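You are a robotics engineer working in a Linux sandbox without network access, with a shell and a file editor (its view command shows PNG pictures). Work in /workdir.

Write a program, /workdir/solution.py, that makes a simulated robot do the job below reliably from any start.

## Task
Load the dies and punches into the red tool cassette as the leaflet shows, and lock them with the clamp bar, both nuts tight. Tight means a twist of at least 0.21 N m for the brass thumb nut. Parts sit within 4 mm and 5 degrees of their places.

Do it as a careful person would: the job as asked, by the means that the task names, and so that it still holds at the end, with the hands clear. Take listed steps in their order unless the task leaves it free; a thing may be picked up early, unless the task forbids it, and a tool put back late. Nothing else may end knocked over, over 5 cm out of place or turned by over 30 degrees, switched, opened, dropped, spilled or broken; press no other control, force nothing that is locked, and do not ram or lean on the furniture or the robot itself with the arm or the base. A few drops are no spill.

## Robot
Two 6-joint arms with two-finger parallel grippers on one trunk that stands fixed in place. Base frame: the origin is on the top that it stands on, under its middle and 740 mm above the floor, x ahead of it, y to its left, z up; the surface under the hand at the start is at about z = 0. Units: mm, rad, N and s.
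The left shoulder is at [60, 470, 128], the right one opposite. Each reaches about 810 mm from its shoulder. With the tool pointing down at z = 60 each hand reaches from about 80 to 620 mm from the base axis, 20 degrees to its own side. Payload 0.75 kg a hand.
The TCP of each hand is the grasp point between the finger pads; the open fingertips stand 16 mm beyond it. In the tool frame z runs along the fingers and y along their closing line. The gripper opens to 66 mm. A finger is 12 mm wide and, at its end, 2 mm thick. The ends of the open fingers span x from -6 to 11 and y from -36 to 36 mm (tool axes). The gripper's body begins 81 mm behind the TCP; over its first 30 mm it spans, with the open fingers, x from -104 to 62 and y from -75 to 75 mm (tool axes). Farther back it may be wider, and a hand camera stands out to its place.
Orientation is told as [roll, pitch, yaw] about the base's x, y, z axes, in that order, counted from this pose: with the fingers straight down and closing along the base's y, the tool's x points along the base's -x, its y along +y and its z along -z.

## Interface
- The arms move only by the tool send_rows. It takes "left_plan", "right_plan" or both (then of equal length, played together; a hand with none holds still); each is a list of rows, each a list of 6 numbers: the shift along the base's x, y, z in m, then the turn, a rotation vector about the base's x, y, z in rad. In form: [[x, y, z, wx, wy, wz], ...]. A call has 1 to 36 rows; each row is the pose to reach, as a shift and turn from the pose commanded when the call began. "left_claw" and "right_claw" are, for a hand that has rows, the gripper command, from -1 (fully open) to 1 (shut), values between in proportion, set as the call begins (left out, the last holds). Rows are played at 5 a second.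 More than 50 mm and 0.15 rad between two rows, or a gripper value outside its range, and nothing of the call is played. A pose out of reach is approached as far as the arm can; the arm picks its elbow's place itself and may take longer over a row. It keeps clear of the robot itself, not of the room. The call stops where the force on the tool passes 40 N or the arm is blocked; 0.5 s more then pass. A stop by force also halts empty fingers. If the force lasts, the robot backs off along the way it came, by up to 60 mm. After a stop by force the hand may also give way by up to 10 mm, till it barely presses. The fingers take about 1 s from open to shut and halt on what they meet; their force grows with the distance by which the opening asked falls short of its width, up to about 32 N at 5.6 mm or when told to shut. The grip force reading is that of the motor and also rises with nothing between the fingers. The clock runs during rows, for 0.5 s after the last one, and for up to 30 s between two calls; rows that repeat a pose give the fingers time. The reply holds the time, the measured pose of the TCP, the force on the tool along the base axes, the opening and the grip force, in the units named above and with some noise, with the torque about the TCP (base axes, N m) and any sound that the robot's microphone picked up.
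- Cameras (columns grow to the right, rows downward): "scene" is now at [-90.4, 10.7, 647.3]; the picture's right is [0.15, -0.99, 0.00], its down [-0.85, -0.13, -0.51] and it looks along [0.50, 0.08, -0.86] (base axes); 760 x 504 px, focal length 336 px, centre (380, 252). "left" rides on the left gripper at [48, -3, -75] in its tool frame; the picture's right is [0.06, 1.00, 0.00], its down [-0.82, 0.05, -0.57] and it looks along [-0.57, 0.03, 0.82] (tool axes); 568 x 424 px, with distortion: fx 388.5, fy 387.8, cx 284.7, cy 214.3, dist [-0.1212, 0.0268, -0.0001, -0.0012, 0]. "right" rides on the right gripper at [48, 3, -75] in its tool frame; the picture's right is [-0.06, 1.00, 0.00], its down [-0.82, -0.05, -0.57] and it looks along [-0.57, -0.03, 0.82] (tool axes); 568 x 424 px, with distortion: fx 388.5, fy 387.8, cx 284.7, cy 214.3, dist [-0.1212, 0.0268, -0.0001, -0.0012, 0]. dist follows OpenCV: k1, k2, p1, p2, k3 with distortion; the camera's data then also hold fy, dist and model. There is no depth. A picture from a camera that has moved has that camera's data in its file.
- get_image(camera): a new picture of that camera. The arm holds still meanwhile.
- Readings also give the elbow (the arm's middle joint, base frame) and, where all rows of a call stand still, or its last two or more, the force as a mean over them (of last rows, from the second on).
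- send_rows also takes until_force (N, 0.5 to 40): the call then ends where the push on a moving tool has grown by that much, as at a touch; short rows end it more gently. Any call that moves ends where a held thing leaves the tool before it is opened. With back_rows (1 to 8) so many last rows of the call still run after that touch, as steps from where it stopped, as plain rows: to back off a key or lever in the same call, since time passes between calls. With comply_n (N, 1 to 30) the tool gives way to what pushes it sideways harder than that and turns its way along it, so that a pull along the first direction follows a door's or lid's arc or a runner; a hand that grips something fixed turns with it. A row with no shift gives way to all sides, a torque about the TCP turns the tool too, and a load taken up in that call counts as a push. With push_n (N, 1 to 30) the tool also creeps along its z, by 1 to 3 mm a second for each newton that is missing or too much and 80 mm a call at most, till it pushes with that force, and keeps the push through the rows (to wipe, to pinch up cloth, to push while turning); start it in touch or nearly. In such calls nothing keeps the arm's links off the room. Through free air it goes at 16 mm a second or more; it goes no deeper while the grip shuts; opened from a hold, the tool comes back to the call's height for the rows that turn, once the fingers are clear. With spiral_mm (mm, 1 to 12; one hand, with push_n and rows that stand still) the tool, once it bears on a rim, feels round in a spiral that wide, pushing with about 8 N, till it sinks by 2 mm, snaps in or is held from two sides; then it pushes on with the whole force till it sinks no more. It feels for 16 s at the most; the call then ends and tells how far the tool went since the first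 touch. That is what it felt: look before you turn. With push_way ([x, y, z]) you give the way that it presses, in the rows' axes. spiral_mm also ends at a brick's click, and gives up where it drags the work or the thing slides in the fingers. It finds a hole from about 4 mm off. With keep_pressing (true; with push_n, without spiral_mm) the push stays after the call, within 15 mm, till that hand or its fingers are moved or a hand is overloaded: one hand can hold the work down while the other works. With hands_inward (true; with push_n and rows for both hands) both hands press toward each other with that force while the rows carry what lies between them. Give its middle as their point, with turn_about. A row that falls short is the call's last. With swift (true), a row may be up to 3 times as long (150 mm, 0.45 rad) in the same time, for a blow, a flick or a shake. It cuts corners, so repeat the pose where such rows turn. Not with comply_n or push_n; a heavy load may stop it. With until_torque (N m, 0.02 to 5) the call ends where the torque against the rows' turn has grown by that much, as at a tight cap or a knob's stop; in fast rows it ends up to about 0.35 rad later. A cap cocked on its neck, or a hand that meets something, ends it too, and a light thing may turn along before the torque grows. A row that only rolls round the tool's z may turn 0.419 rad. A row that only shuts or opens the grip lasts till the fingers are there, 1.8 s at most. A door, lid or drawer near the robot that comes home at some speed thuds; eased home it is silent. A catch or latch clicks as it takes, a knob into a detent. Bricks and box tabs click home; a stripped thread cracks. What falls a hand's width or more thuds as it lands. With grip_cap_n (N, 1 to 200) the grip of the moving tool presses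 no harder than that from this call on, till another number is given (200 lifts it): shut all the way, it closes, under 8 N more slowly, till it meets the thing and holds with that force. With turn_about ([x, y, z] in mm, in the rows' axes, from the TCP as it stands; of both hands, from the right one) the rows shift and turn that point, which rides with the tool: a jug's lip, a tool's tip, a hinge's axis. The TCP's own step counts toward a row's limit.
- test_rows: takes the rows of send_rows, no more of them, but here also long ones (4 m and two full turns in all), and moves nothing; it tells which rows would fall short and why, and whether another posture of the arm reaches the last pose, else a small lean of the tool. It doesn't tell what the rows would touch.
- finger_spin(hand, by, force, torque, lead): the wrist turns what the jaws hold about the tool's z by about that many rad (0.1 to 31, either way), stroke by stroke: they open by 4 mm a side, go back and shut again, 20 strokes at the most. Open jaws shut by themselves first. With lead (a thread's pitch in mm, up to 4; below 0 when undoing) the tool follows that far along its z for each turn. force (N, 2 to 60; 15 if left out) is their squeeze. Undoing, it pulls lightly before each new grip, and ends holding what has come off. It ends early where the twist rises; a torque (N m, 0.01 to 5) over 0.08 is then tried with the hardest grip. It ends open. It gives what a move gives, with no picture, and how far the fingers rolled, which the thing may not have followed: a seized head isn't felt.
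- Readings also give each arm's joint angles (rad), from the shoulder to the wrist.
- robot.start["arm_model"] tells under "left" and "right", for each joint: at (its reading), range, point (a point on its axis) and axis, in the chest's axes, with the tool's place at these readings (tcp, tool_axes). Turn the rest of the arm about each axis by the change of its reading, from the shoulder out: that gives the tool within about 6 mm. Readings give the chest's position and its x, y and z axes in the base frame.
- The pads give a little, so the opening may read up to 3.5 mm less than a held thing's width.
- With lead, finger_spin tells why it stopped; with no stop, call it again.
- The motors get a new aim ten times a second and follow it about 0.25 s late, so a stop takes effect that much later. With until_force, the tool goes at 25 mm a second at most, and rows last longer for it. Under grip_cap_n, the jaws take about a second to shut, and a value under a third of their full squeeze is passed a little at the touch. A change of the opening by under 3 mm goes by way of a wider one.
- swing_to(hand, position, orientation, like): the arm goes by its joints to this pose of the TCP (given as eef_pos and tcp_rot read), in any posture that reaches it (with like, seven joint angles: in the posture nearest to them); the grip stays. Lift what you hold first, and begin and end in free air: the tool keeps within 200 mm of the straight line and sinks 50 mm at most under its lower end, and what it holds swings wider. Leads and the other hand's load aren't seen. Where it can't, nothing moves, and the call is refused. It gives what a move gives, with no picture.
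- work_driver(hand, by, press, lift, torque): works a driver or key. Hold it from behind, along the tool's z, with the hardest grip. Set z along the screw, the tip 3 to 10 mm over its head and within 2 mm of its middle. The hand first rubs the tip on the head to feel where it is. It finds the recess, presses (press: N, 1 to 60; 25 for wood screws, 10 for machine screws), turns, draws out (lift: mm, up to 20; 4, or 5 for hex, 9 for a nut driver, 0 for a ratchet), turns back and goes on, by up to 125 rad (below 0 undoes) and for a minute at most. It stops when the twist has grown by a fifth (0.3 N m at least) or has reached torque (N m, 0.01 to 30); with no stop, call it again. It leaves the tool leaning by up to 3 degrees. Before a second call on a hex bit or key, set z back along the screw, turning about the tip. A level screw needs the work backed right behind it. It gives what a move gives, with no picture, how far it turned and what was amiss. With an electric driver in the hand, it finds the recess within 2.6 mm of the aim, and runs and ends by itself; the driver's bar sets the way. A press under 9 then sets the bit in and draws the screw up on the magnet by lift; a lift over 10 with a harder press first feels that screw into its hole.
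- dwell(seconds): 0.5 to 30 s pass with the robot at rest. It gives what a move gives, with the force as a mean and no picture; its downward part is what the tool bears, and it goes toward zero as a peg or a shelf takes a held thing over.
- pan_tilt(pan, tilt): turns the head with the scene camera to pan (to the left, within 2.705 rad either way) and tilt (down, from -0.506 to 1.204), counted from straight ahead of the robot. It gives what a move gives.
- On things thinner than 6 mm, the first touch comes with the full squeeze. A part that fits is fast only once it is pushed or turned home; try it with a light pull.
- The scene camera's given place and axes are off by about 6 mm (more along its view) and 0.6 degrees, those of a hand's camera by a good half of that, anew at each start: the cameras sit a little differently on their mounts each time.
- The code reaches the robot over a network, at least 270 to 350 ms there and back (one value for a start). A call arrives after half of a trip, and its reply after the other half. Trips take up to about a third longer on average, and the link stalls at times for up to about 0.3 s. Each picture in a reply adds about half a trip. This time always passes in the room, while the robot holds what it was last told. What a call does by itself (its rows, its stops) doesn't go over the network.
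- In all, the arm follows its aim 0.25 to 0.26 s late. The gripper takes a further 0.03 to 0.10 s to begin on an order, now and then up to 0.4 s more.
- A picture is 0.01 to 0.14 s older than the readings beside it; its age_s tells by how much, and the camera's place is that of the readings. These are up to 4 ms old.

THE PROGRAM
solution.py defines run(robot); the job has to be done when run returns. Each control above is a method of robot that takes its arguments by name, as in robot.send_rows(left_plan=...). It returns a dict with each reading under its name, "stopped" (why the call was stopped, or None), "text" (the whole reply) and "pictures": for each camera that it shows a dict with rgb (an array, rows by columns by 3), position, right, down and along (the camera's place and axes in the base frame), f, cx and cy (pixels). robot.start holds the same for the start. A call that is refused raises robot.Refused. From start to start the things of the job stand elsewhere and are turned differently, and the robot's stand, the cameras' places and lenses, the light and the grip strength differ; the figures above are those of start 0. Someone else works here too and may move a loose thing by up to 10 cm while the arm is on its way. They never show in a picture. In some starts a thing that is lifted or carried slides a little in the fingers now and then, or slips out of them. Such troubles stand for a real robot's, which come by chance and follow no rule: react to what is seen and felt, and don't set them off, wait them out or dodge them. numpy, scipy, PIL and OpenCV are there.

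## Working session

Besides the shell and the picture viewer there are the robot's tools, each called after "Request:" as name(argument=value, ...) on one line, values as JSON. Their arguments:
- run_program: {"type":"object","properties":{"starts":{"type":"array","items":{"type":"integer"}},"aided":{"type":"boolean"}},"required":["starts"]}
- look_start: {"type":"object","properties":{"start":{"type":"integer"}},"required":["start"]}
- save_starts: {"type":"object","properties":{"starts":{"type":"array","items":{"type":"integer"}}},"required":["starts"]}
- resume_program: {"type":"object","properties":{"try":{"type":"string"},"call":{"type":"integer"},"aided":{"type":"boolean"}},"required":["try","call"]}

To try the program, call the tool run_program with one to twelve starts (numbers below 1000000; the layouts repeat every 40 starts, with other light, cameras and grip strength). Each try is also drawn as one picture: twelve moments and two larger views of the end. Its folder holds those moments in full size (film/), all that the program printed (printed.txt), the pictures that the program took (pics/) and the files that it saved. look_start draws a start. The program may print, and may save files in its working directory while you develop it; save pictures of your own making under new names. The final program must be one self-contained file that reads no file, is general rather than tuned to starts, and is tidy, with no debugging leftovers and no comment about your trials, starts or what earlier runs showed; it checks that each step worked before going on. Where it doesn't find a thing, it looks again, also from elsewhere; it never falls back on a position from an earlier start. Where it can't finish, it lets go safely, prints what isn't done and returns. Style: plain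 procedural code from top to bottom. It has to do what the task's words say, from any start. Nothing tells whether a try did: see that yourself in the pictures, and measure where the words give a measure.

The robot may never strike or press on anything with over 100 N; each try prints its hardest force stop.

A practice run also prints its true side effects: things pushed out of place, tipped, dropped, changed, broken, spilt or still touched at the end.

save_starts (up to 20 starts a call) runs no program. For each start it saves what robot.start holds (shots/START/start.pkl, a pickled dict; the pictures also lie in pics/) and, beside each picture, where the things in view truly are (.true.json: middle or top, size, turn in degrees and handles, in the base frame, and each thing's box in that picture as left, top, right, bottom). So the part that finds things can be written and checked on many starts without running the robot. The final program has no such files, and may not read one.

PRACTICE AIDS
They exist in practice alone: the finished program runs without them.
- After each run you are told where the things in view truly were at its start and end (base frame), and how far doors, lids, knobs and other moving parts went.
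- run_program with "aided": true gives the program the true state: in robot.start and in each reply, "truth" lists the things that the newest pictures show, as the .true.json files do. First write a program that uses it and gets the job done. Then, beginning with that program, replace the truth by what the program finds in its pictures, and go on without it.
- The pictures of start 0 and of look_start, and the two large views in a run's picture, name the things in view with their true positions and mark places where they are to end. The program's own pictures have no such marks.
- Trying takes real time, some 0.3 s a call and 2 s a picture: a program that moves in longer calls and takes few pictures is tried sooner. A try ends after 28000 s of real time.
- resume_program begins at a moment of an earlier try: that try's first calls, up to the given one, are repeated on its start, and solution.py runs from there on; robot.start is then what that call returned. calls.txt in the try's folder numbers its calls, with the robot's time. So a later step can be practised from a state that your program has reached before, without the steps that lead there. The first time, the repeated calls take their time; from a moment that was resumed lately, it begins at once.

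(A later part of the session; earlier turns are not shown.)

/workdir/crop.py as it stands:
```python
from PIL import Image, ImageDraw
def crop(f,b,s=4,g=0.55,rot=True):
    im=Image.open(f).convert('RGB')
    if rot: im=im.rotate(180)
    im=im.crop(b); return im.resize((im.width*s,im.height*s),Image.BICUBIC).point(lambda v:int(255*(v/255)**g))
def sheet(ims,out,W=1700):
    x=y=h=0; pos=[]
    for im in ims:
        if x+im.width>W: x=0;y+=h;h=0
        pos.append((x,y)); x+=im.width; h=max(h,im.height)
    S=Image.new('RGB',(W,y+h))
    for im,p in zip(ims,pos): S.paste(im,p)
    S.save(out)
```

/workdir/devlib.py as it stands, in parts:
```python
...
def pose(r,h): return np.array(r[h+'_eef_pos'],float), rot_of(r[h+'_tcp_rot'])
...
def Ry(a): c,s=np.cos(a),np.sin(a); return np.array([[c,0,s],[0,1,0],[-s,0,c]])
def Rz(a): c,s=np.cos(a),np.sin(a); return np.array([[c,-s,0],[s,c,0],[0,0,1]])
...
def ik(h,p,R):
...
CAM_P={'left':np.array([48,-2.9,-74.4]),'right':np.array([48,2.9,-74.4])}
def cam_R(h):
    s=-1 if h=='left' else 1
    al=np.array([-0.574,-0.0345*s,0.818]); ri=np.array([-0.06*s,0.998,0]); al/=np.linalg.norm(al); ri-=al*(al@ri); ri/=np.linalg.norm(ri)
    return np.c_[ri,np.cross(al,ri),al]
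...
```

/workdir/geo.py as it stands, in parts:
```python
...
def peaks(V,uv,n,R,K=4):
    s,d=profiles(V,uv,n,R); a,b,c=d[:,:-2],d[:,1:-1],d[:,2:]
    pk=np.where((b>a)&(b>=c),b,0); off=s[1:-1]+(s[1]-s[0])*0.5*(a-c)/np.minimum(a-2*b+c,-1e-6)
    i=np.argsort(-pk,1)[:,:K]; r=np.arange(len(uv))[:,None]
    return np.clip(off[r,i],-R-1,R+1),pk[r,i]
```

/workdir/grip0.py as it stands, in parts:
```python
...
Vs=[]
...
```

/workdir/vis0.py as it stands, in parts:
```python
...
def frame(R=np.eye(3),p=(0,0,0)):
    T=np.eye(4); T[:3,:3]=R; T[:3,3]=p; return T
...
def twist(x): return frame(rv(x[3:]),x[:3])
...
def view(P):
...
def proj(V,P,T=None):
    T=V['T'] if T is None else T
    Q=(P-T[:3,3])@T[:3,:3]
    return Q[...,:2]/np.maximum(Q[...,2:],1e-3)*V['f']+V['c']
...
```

View /workdir/pics/a.png

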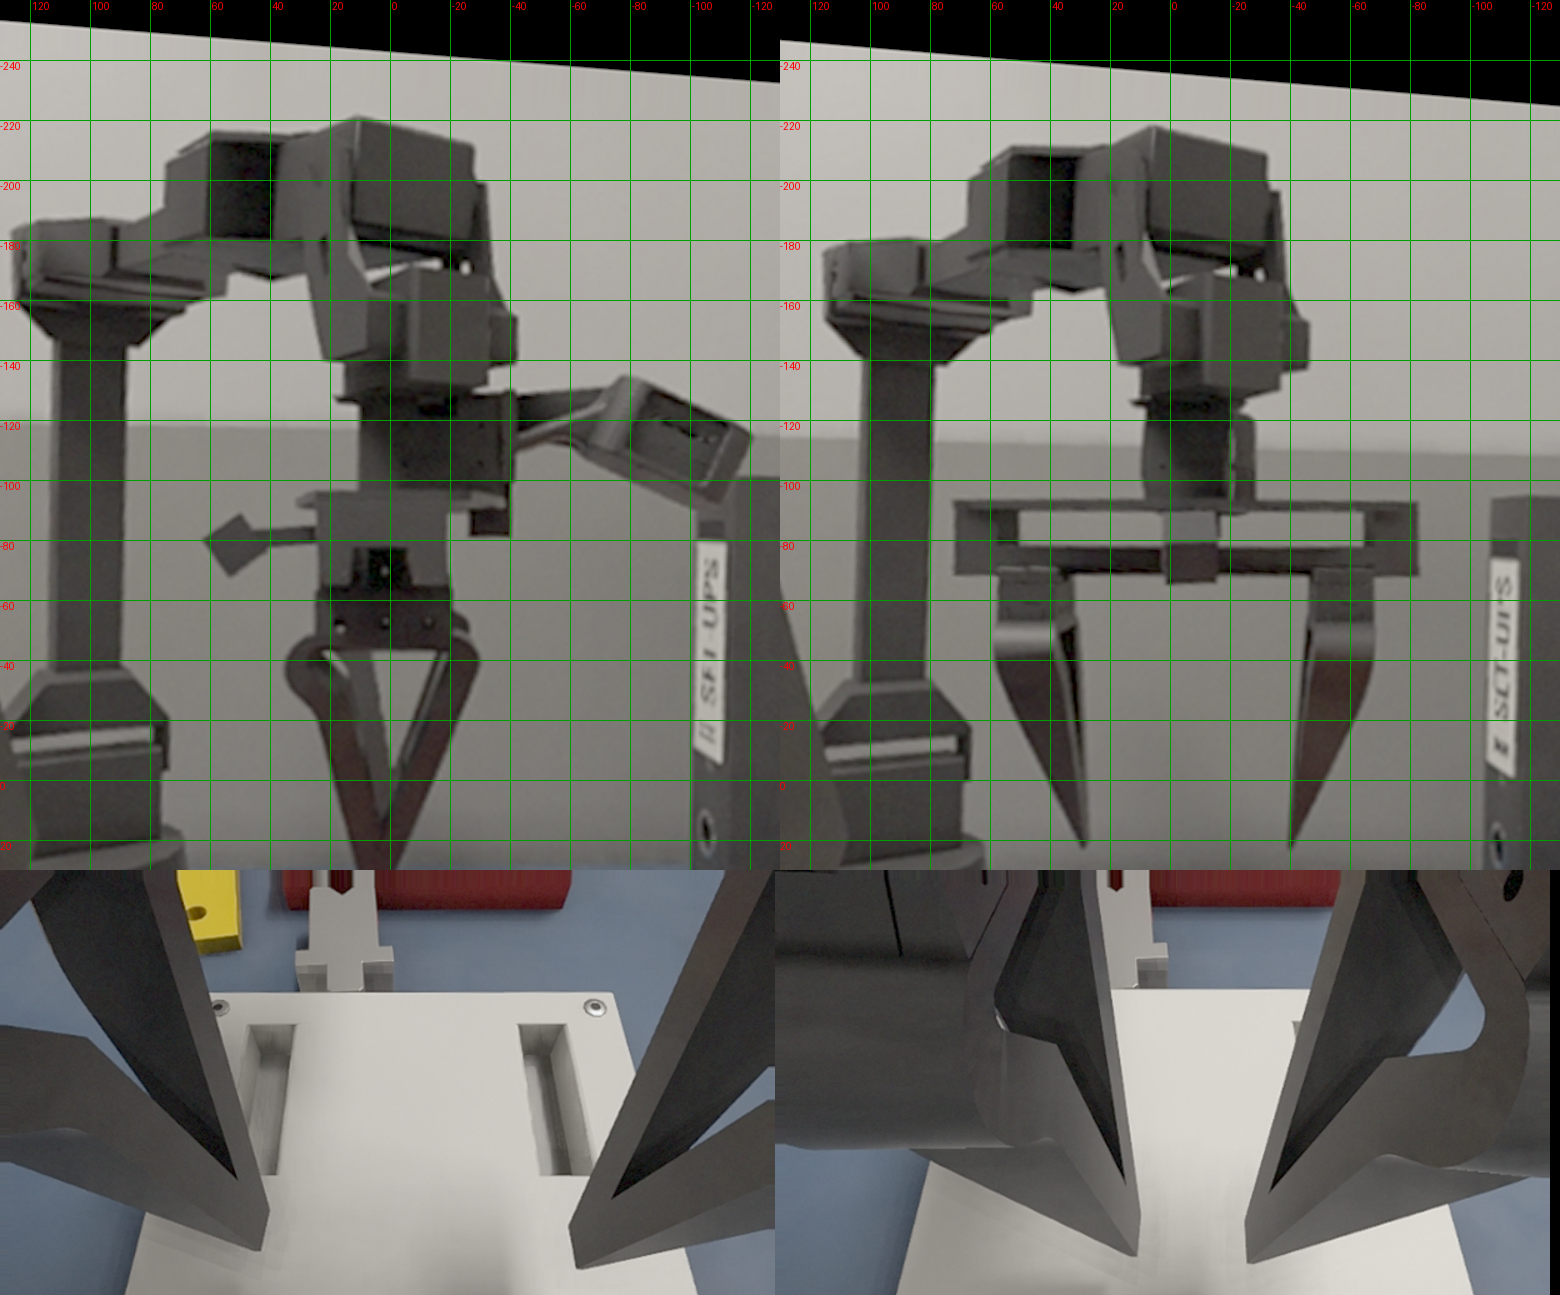

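```bash
cd /workdir; cat > grip1.py <<'E'
from grip0 import *
from scipy.optimize import least_squares
np.set_printoptions(precision=2,suppress=True,linewidth=170)
def fing(x,o):
    ax,az,bx,bz,fx,fy,dx,dy,o0,th=x
    out=[]
    for k in (-1,1):
        A=(ax,k*(o/2+o0),az); B=(bx,k*(o/2+o0),bz); B2=(bx,k*(o/2+o0+th),bz)
        out+=[(A,(fx,k*(o/2+fy),-35)),(A,B),(B2,(dx,k*(o/2+dy),-10))]
    return np.array(out)
t=[np.linspace(.03,.97,40),np.linspace(.2,.8,6),np.linspace(.05,.97,30)]*2
e=np.concatenate([np.full(len(a),i) for i,a in enumerate(t)]); t=np.concatenate(t)
def pts(V,x,m):
    E=fing(x,V['o']); T=frame(cam_R(V['cam'])@F,CAM_P[V['cam']]+m[:3])@twist(np.r_[0,0,0,m[3:]/57.3]); U=proj(V,E,T); d=U[e,1]-U[e,0]; d/=np.linalg.norm(d,axis=1)[:,None]
    return proj(V,E[e,0]+t[:,None]*(E[e,1]-E[e,0]),T),np.c_[-d[:,1],d[:,0]]
def meas(V,x,m,R,sig):
    uv,n=pts(V,x,m); off,pk=peaks(V,uv,n,R); w=pk**2/(pk**2+16)*np.exp(-off**2/(2*sig*sig)); W=w.sum(1)
    ij=np.clip(uv.round().astype(int),0,[619,459]); ok=V['ok'][ij[:,1],ij[:,0]]
    return uv+n*((w*off).sum(1)/np.maximum(W,1e-9))[:,None],n,np.sqrt(W/(W+.1))*ok
def prep(V): V['g']=255*(np.clip(V['img'],1,255)/255)**0.7
S=Vs[4:9]
for V in S: prep(V); V['o']=V['rd']['left_opening']
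x0=np.array([-5,16,4,16,-26,3.5,14,11,0,1.]); x=x0.copy(); m=np.zeros(6)
def tri(a,b,oa,ob):
    r=least_squares(lambda p:np.r_[[proj(S[0],np.array([p[0]+0,k*(o/2+p[1])+p[3],p[2]]),frame(cam_R('left')@F,CAM_P['left']))-((np.array(u)+.5)/1.25-.5) for o,us in ((oa,a),(ob,b)) for k,u in zip((1,-1),us)]].ravel(),[0,0,16,0]); return r.x,r.fun
print(tri([(262,380),(578,398)],[(362,387),(474,393)],66.2,23))
print(tri([(269,341),(569,354)],[(366,345),(470,352)],66.2,23))
print(tri([(237,309),(612,328)],[(351,313),(496,321)],66.2,23))
b,_=tri([(262,380),(578,398)],[(362,387),(474,393)],66.2,23); a,_=tri([(269,341),(569,354)],[(366,345),(470,352)],66.2,23)
x[:4]=a[0],a[2],b[0],b[2]; m[1]=-b[3]
for R,sig in [(25,12)]*5+[(12,5)]*4+[(6,2)]*4+[(3,1)]*4:
    Ms=[meas(V,x,m,R,sig) for V in S]
    def res(p): return np.r_[np.concatenate([((pts(V,p[:10],np.r_[0,p[10],0,p[11:]])[0]-M[0])*M[1]).sum(1)*M[2] for V,M in zip(S,Ms)]),(p[:10]-x0)/20,p[11:]/.3]
    r=least_squares(res,np.r_[x,m[1],m[3:]]); x=r.x[:10]; m=np.r_[0,r.x[10],0,r.x[11:]]
print(x,m,np.sqrt((r.fun**2).mean()))
ims=[]
def dr(V,x,m):
    im=np.clip(V['g'],0,255).astype(np.uint8)
    for u in pts(V,x,m)[0]: cv2.circle(im,tuple(u.round().astype(int).tolist()),1,(0,255,0),-1)
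    return Image.fromarray(im[:340])
ims=[dr(S[0],x,m),dr(S[3],x,m)]
out={'left':[],'right':[]}
for s in range(40):
    o=pickle.load(open(f'shots/{s}/start.pkl','rb'))
    for c in out:
        V=view(o['pictures'][c]); prep(V); V['cam']=c; V['o']=66.; best=None
        for d in ([0,0,0],[3,0,-3],[-3,0,3],[3,0,3],[-3,0,-3]):
            mm=np.r_[d,0,0,0.]
            for R,sig in [(25,12)]*3+[(12,5)]*2+[(6,2)]*2+[(3,1)]*2:
                M=meas(V,x,mm,R,sig); mm=least_squares(lambda p:np.r_[((pts(V,x,p)[0]-M[0])*M[1]).sum(1)*M[2],p[3:]/.15],mm,max_nfev=2).x
            if best is None or M[2].mean()>best[0]: best=(M[2].mean(),mm)
        out[c].append(np.r_[best[1],best[0]])
        if s in(1,2): ims.append(dr(V,x,best[1]))
for c in out: A=np.array(out[c]); print(c,A[:4],np.median(A,0),A.std(0),A[:,6].min())
sheet(ims,'pics/a.png',1860)
E
time python3 grip1.py
```

```text
(array([ 6.17,  0.36, 22.16, -6.83]), array([-0.19,  0.52, -0.17,  0.35,  0.19, -0.56,  0.17, -0.31]))
(array([-3.07, -0.01, 20.98, -6.46]), array([ 0.23, -0.78,  0.09,  1.62, -0.19,  0.14, -0.13, -1.01]))
(array([-0.21,  2.13,  3.57, -6.59]), array([ 0.46, -0.63,  0.43, -0.48, -0.46,  0.79, -0.43,  0.33]))
[ -3.3   21.42   6.63  20.92 -24.19   5.79  13.01  14.87  -0.05   1.92] [ 0.    6.25  0.    0.01 -0.06  0.08] 0.14628848280459403
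left [[-3.3   1.98  9.81 -0.04 -0.65 -0.99  0.92]
 [ 1.13 -0.    8.29 -0.13 -0.12  0.08  0.93]
 [-3.2   1.74  7.38 -0.03  0.02  0.1   0.95]
 [-2.04 -0.42 -2.11 -0.02 -0.11  0.17  0.95]] [-1.24  0.05  4.69 -0.05 -0.16  0.06  0.95] [2.7  1.84 4.42 0.14 0.31 0.5  0.02] 0.851496396121718
right [[-6.14 -0.26  6.09  0.29  0.04 -0.17  0.95]
 [-4.33 -0.98  2.09  0.01 -0.05  0.01  0.93]
 [ 4.41  0.38  1.45  0.02  0.05  0.05  0.95]
 [-3.06  1.7   3.07  0.1  -0.04  0.01  0.95]] [-1.4  -0.04  3.23  0.01  0.09  0.05  0.95] [3.01 1.96 3.84 0.1  0.13 0.22 0.02] 0.875516347292736
real	0m31.538s
user	0m32.822s
sys	0m0.438s
```

View /workdir/pics/a.png

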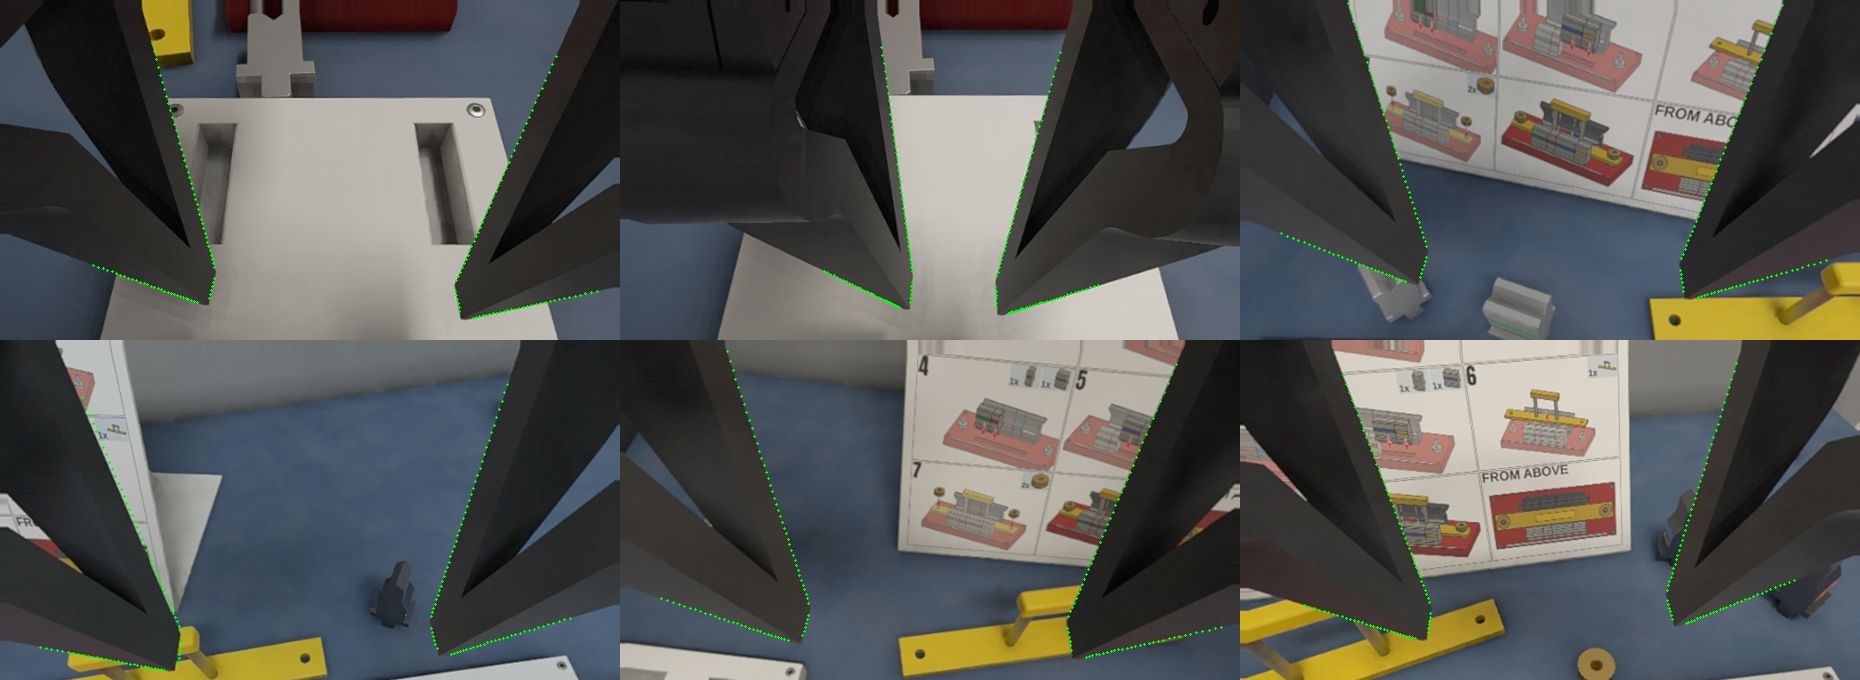

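```bash
cd /workdir
cat > fr1.py <<'E'
import pickle,sys,numpy as np
from devlib import *
np.set_printoptions(precision=3,suppress=True,linewidth=170)
def chain(h,q):
    m=-1 if h=='left' else 1
    p=np.array([60,-470*m,128.]); out=[]
    R=Rz(m*q[0]); out.append((p,np.array([0,0,m*1.]))); out.append((p,R[:,1])); R=R@Ry(q[1]); p=p+R@[59.55,0,300]; out.append((p,R[:,1]))
    R=R@Ry(q[2]); p=p+R@[0,0,300]; out.append((p,m*R[:,2])); R=R@Rz(m*q[3]); out.append((p,R[:,1])); R=R@Ry(q[4]); out.append((p,m*R[:,2])); R=R@Rz(m*q[5])
    return out,p+R@[0,0,200]
def grav(h,q):
    J,T=chain(h,q); w=J[4][0]; e=J[2][0]; s=J[1][0]
    ms=[(0.8,s+(e-s)*.7,2),(0.32,e+(w-e)*.35,3),(0.41,e+(w-e)*.85,4),(0.95,(w+T)/2,6)]
    return np.array([sum(m*9.81*np.cross(c-J[j][0],[0,0,-1])@J[j][1]/1000 for m,c,n in ms if n>j) for j in range(6)])
for h in ('left','right'):
  D=[]
  for run in ('005','006','007'):
    L=pickle.load(open(f'runs/{run}_start0/log.pkl','rb'))
    p,R=pose(L[0][2],h); q0=ik(h,p,R)
    for i,(n,k,o) in enumerate(L):
        if h+'_plan' not in k: continue
        d=np.array(k[h+'_plan'][-1]); p=p+d[:3]*1000; R=Rot.from_rotvec(d[3:]).as_matrix()@R
        q=ik(h,*pose(o,h)); qc=ik(h,p,R); J,t=chain(h,q); F=np.array(o[h+'_wrist_force']); M=np.array(o[h+'_ft_torque'])
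        tau=np.array([a@(np.cross(t-c,F)/1000+M) for c,a in J]); D.append((q-qc,tau,grav(h,q),q-q0))
  D=np.array(D)
  for j in range(6):
    X=np.c_[D[:,1,j],D[:,2,j],np.ones(len(D))]; c=np.linalg.lstsq(X,D[:,0,j]*1000,rcond=None)[0]; r=D[:,0,j]*1000-X@c
    print(h,j,c,'res',r.std().round(1),'e sd',(D[:,0,j]*1000).std().round(1),'tau range',np.percentile(D[:,1,j],[3,97]))
  if h=='left':
    for d in D[-62:-20:2]: print(np.round(d[0]*1000),np.round(d[1],2))
E
python3 fr1.py
```

```text
left 0 [ 1.227  0.    -6.353] res 4.4 e sd 4.4 tau range [-0.907  0.57 ]
left 1 [  0.985   2.303 -11.639] res 13.9 e sd 14.6 tau range [-2.485  2.856]
left 2 [  1.63    4.582 -16.571] res 6.3 e sd 9.0 tau range [-5.501  5.596]
left 3 [ -8.166 -19.189  14.085] res 6.5 e sd 7.1 tau range [-0.344  0.474]
left 4 [ -1.086 -33.326   8.164] res 8.4 e sd 9.5 tau range [-3.635  3.411]
left 5 [47.184  0.    -8.245] res 5.8 e sd 6.3 tau range [-0.065  0.074]
[-9. -0.  1. 15. 10. -9.] [-0.54 -2.13 -2.83 -0.18 -0.99 -0.04]
[ -9.   4.   2.  16.   7. -10.] [-0.51 -1.8  -3.02 -0.19 -1.29 -0.02]
[-10.   8.  -2.  16.   9. -11.] [-0.52 -0.62 -1.44 -0.21 -0.73 -0.03]
[ -9.  13.   0.  15.   7. -10.] [-0.61 -1.33 -3.79 -0.19 -2.12 -0.03]
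[ -9.  18.  -5.  17.  10. -11.] [ 0.19 -1.01 -3.86  0.1  -2.4  -0.03]
[-8. 21. -1. 16.  8. -9.] [-0.45 -0.38 -3.93 -0.15 -2.73 -0.03]
[-5. 30. -7. 16. 14. -6.] [-0.09 -0.52 -5.13  0.01 -3.59 -0.03]
[-3. 32. -9. 16. 14. -4.] [ 0.28 -0.6  -5.59  0.24 -3.86  0.03]
[-4. 29. -6. 16. 15. -5.] [ 0.21 -0.89 -5.68  0.17 -3.78  0.06]
[-4. 28. -1. 16. 11. -5.] [ 0.32 -0.39 -5.55  0.2  -3.85  0.02]
[-7. 18.  7. 16.  8. -8.] [-0.18  2.74  3.48 -0.09  1.15 -0.  ]
[ -9.   8.  10.  15.   7. -10.] [-0.17  2.18  3.92 -0.12  1.74 -0.03]
[ -9.  -2.  13.  15.   2. -10.] [-0.39  1.99  5.19 -0.2   2.84  0.  ]
[-8. -6. 11. 16.  2. -9.] [ 0.06  2.16  5.8  -0.02  3.27 -0.02]
[-8. -3.  9. 15.  3. -9.] [-0.24  1.56  5.43 -0.14  3.33 -0.02]
[-6. -3.  9. 15.  3. -7.] [-0.3   1.87  5.7  -0.16  3.43 -0.02]
[-6. -2.  6. 16.  3. -7.] [-0.02  0.43  3.46 -0.08  2.36 -0.03]
[-6. -0.  3. 15.  6. -6.] [-0.08 -0.    2.05 -0.01  1.49 -0.03]
[-6. 10. 16. 15. -3. -8.] [0.34 1.79 2.8  0.13 1.13 0.  ]
[-6. -1.  4. 15.  6. -6.] [-0.08 -1.65 -2.04 -0.02 -0.66 -0.02]
[-0. -3. 13. 15. -1. -1.] [0.37 1.59 5.35 0.13 3.35 0.07]
right 0 [-0.588  0.    -4.723] res 5.4 e sd 5.5 tau range [-1.706  1.765]
right 1 [  3.009   1.874 -12.53 ] res 19.0 e sd 20.2 tau range [-1.31   3.786]
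right 2 [ 1.437 -6.73  23.951] res 13.2 e sd 14.7 tau range [-4.832  6.134]
right 3 [-9.36   2.044 11.287] res 11.4 e sd 11.9 tau range [-0.561  0.699]
right 4 [-0.089 -6.395 15.094] res 19.1 e sd 19.1 tau range [-3.582  4.412]
right 5 [-12.557   0.     -6.175] res 12.9 e sd 12.9 tau range [-0.087  0.075]
```

```bash
cd /workdir && ls && cat devlib.py && cat vis0.py
```

```text
__pycache__
arm0.py
arm1.py
arm2.py
ba0.py
ba1.py
ba_1.pkl
ba_T.pkl
crop.py
devlib.py
fr0.py
fr1.py
geo.py
grip0.py
grip1.py
kin0.py
mont.py
pics
runs
shots
show_truth.py
show_truth2.py
solution.py
start0
vis0.py
import numpy as np, pickle, os, time
from scipy.spatial.transform import Rotation as Rot
DOWN=np.diag([-1.,1.,-1.])
LOG=[]
def rot_of(rpy): return Rot.from_euler('xyz',rpy).as_matrix()@DOWN
def rpy_of(R): return Rot.from_matrix(R@DOWN).as_euler('xyz')
def pose(r,h): return np.array(r[h+'_eef_pos'],float), rot_of(r[h+'_tcp_rot'])
def ori(yaw,pitch=0,roll=0):
    # pitch>0: fingers point toward heading
    return Rot.from_euler('z',yaw,degrees=True).as_matrix()@Rot.from_euler('y',-pitch,degrees=True).as_matrix()@Rot.from_euler('x',roll,degrees=True).as_matrix()@DOWN
class Dev:
    def __init__(s,robot):
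        s.r=robot; s.last=robot.start; s.log=[('start',{},robot.start)]
    def call(s,name,**k):
        out=getattr(s.r,name)(**k)
        s.log.append((name,k,out))
        if 'left_eef_pos' in out: s.last=out
        return out
    def move(s,h,p,R,step=30,rstep=0.12,claw=None,hold=1,**k):
        p0,R0=pose(s.last,h)
        d=np.array(p,float)-p0; w=Rot.from_matrix(R@R0.T).as_rotvec()
        n=int(max(1,np.ceil(np.linalg.norm(d)/step),np.ceil(np.linalg.norm(w)/rstep)))
        rows=[list(map(float,np.r_[d/1000,w]*(i+1)/n)) for i in range(n)]
        rows+=[rows[-1]]*hold
        a={h+'_plan':rows}
        if claw is not None: a[h+'_claw']=claw
        out=s.call('send_rows',**a,**k)
        p1,R1=pose(out,h)
        print(h,'to',np.round(p),'err',np.round(p1-p,1),np.round(np.degrees(Rot.from_matrix(R1@R.T).as_rotvec()),1),out['stopped'],out[h+'_wrist_force'],list(out['pictures']))
        return out
    def pic(s,c): return s.call('get_image',camera=c)
    def save(s,name='log.pkl'): pickle.dump(s.log,open(name,'wb'))

def Rx(a): c,s=np.cos(a),np.sin(a); return np.array([[1,0,0],[0,c,-s],[0,s,c]])
def Ry(a): c,s=np.cos(a),np.sin(a); return np.array([[c,0,s],[0,1,0],[-s,0,c]])
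def Rz(a): c,s=np.cos(a),np.sin(a); return np.array([[c,-s,0],[s,c,0],[0,0,1]])
def fk(h,q):
    m=-1 if h=='left' else 1
    p=np.array([60,-470*m,128],float)
    R=Rz(m*q[0])@Ry(q[1]); p=p+R@[59.55,0,300]
    R=R@Ry(q[2]); p=p+R@[0,0,300]
    R=R@Rz(m*q[3])@Ry(q[4])@Rz(m*q[5])
    return p+R@[0,0,200],R
def q_of(o,h): return np.array(o[h+'_joint angles'])[[0,1,3,4,5,6]]
def ik(h,p,R):
    m=-1 if h=='left' else 1
    w=np.array(p,float)-R[:,2]*200-[60,-470*m,128]
    az=np.arctan2(w[1],w[0]); r=np.hypot(w[0],w[1]); d=np.linalg.norm(w)
    L1=np.hypot(59.55,300); a0=np.arctan2(59.55,300)
    c=(d*d-L1*L1-300**2)/(2*L1*300)
    if abs(c)>1: return None
    e=np.arccos(c)
    q2=np.arctan2(r,w[2])-np.arctan2(300*np.sin(e),L1+300*np.cos(e))-a0
    q3=e+a0
    M=(Rz(az)@Ry(q2+q3)).T@R
    q5=np.arccos(np.clip(M[2,2],-1,1)); q4=np.arctan2(M[1,2],M[0,2]); q6=np.arctan2(M[2,1],-M[2,0])
    return np.array([m*az,q2,q3,m*q4,q5,m*q6])
def reachable(h,p,R):
    q=ik(h,p,R)
    return q is not None and q[2]>0.35 and q[2]<3.0 and -1.7<q[1]<1.18 and abs(q[3])<2.9 and q[4]<2.15 and abs(q[5])<2.95
CAM_P={'left':np.array([48,-2.9,-74.4]),'right':np.array([48,2.9,-74.4])}
def cam_R(h):
    s=-1 if h=='left' else 1
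    al=np.array([-0.574,-0.0345*s,0.818]); ri=np.array([-0.06*s,0.998,0]); al/=np.linalg.norm(al); ri-=al*(al@ri); ri/=np.linalg.norm(ri)
    return np.c_[ri,np.cross(al,ri),al]
def view_pose(h,pt,dist,yaw,pitch,off=35):
    # tool pose so that pt lies at angle off (deg from tool z) at distance dist from the camera
    R=ori(yaw,pitch); a=np.radians(off)
    v=CAM_P[h]+dist*np.array([-np.sin(a),0,np.cos(a)])
    return np.array(pt,float)-R@v,R
class Dev2(Dev):
    def __init__(s,robot):
        super().__init__(robot); s.cmd={h:pose(robot.start,h) for h in ('left','right')}
    def move(s,h,p,R,step=30,rstep=0.12,claw=None,hold=2,**k):
        p0,R0=s.cmd[h]; p=np.array(p,float)
        d=p-p0; w=Rot.from_matrix(R@R0.T).as_rotvec()
        n=int(max(1,np.ceil(np.linalg.norm(d)/step),np.ceil(np.linalg.norm(w)/rstep)))
        for i in range(n):
            if not reachable(h,p0+d*(i+1)/n,Rot.from_rotvec(w*(i+1)/n).as_matrix()@R0):
                print('UNREACH',h,np.round(p),i,n); return None
        rows=[list(map(float,np.r_[d/1000,w]*(i+1)/n)) for i in range(n)]
        rows+=[rows[-1]]*hold
        a={h+'_plan':rows}
        if claw is not None: a[h+'_claw']=claw
        out=s.call('send_rows',**a,**k)
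        s.cmd[h]=(p,R)
        p1,R1=pose(out,h)
        ex=[l for l in out['text'].split('\n') if not l.startswith(('clock','left_','right_','chest','head','left joints','right joints'))]
        print(out['clock'],h,'to',np.round(p),'err',np.round(p1-p,1),np.round(np.degrees(Rot.from_matrix(R1@R.T).as_rotvec()),1),out['stopped'],out[h+'_wrist_force'],out[h+'_opening'],ex)
        return out
import numpy as np, cv2
from scipy.spatial import ConvexHull
from scipy.spatial.transform import Rotation as Rot
def frame(R=np.eye(3),p=(0,0,0)):
    T=np.eye(4); T[:3,:3]=R; T[:3,3]=p; return T
def inv(T): return frame(T[:3,:3].T,-T[:3,:3].T@T[:3,3])
def put(T,P): return P@T[:3,:3].T+T[:3,3]
def rv(w): return cv2.Rodrigues(np.asarray(w,float))[0]
def twist(x): return frame(rv(x[3:]),x[:3])
def flat(x,y,a,z=0): return frame(rv([0,0,a]),(x,y,z))
def view(P):
    rgb=P['rgb']; R=np.c_[P['right'],P['down'],P['along']]
    u,_,v=np.linalg.svd(R); R=u@v
    if 'dist' in P:
        K=np.array([[P['f'],0,P['cx']],[0,P['fy'],P['cy']],[0,0,1]]); f=P['f']; c=(310.,230.)
        mx,my=cv2.initUndistortRectifyMap(K,np.array(P['dist']),np.diag([-1.,-1,1]),np.array([[f,0,c[0]],[0,f,c[1]],[0,0,1]]),(620,460),cv2.CV_32F)
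        ok=(mx>1)&(my>1)&(mx<rgb.shape[1]-2)&(my<rgb.shape[0]-2)
        img=cv2.remap(rgb.astype(np.float32),mx,my,cv2.INTER_CUBIC,borderMode=cv2.BORDER_REPLICATE); R=R@np.diag([-1.,-1,1])
    else:
        img=rgb.astype(np.float32); f=P['f']; c=(P['cx'],P['cy']); ok=np.ones(img.shape[:2],bool)
    return dict(img=img,f=f,c=np.array(c),T=frame(R,P['position']),ok=ok)
def proj(V,P,T=None):
    T=V['T'] if T is None else T
    Q=(P-T[:3,3])@T[:3,:3]
    return Q[...,:2]/np.maximum(Q[...,2:],1e-3)*V['f']+V['c']
def ground(V,uv,z=0):
    d=np.concatenate([(np.array(uv,float)-V['c'])/V['f'],np.ones(np.shape(uv)[:-1]+(1,))],-1)@V['T'][:3,:3].T
    return V['T'][:3,3]+d*((z-V['T'][2,3])/d[...,2:])
```

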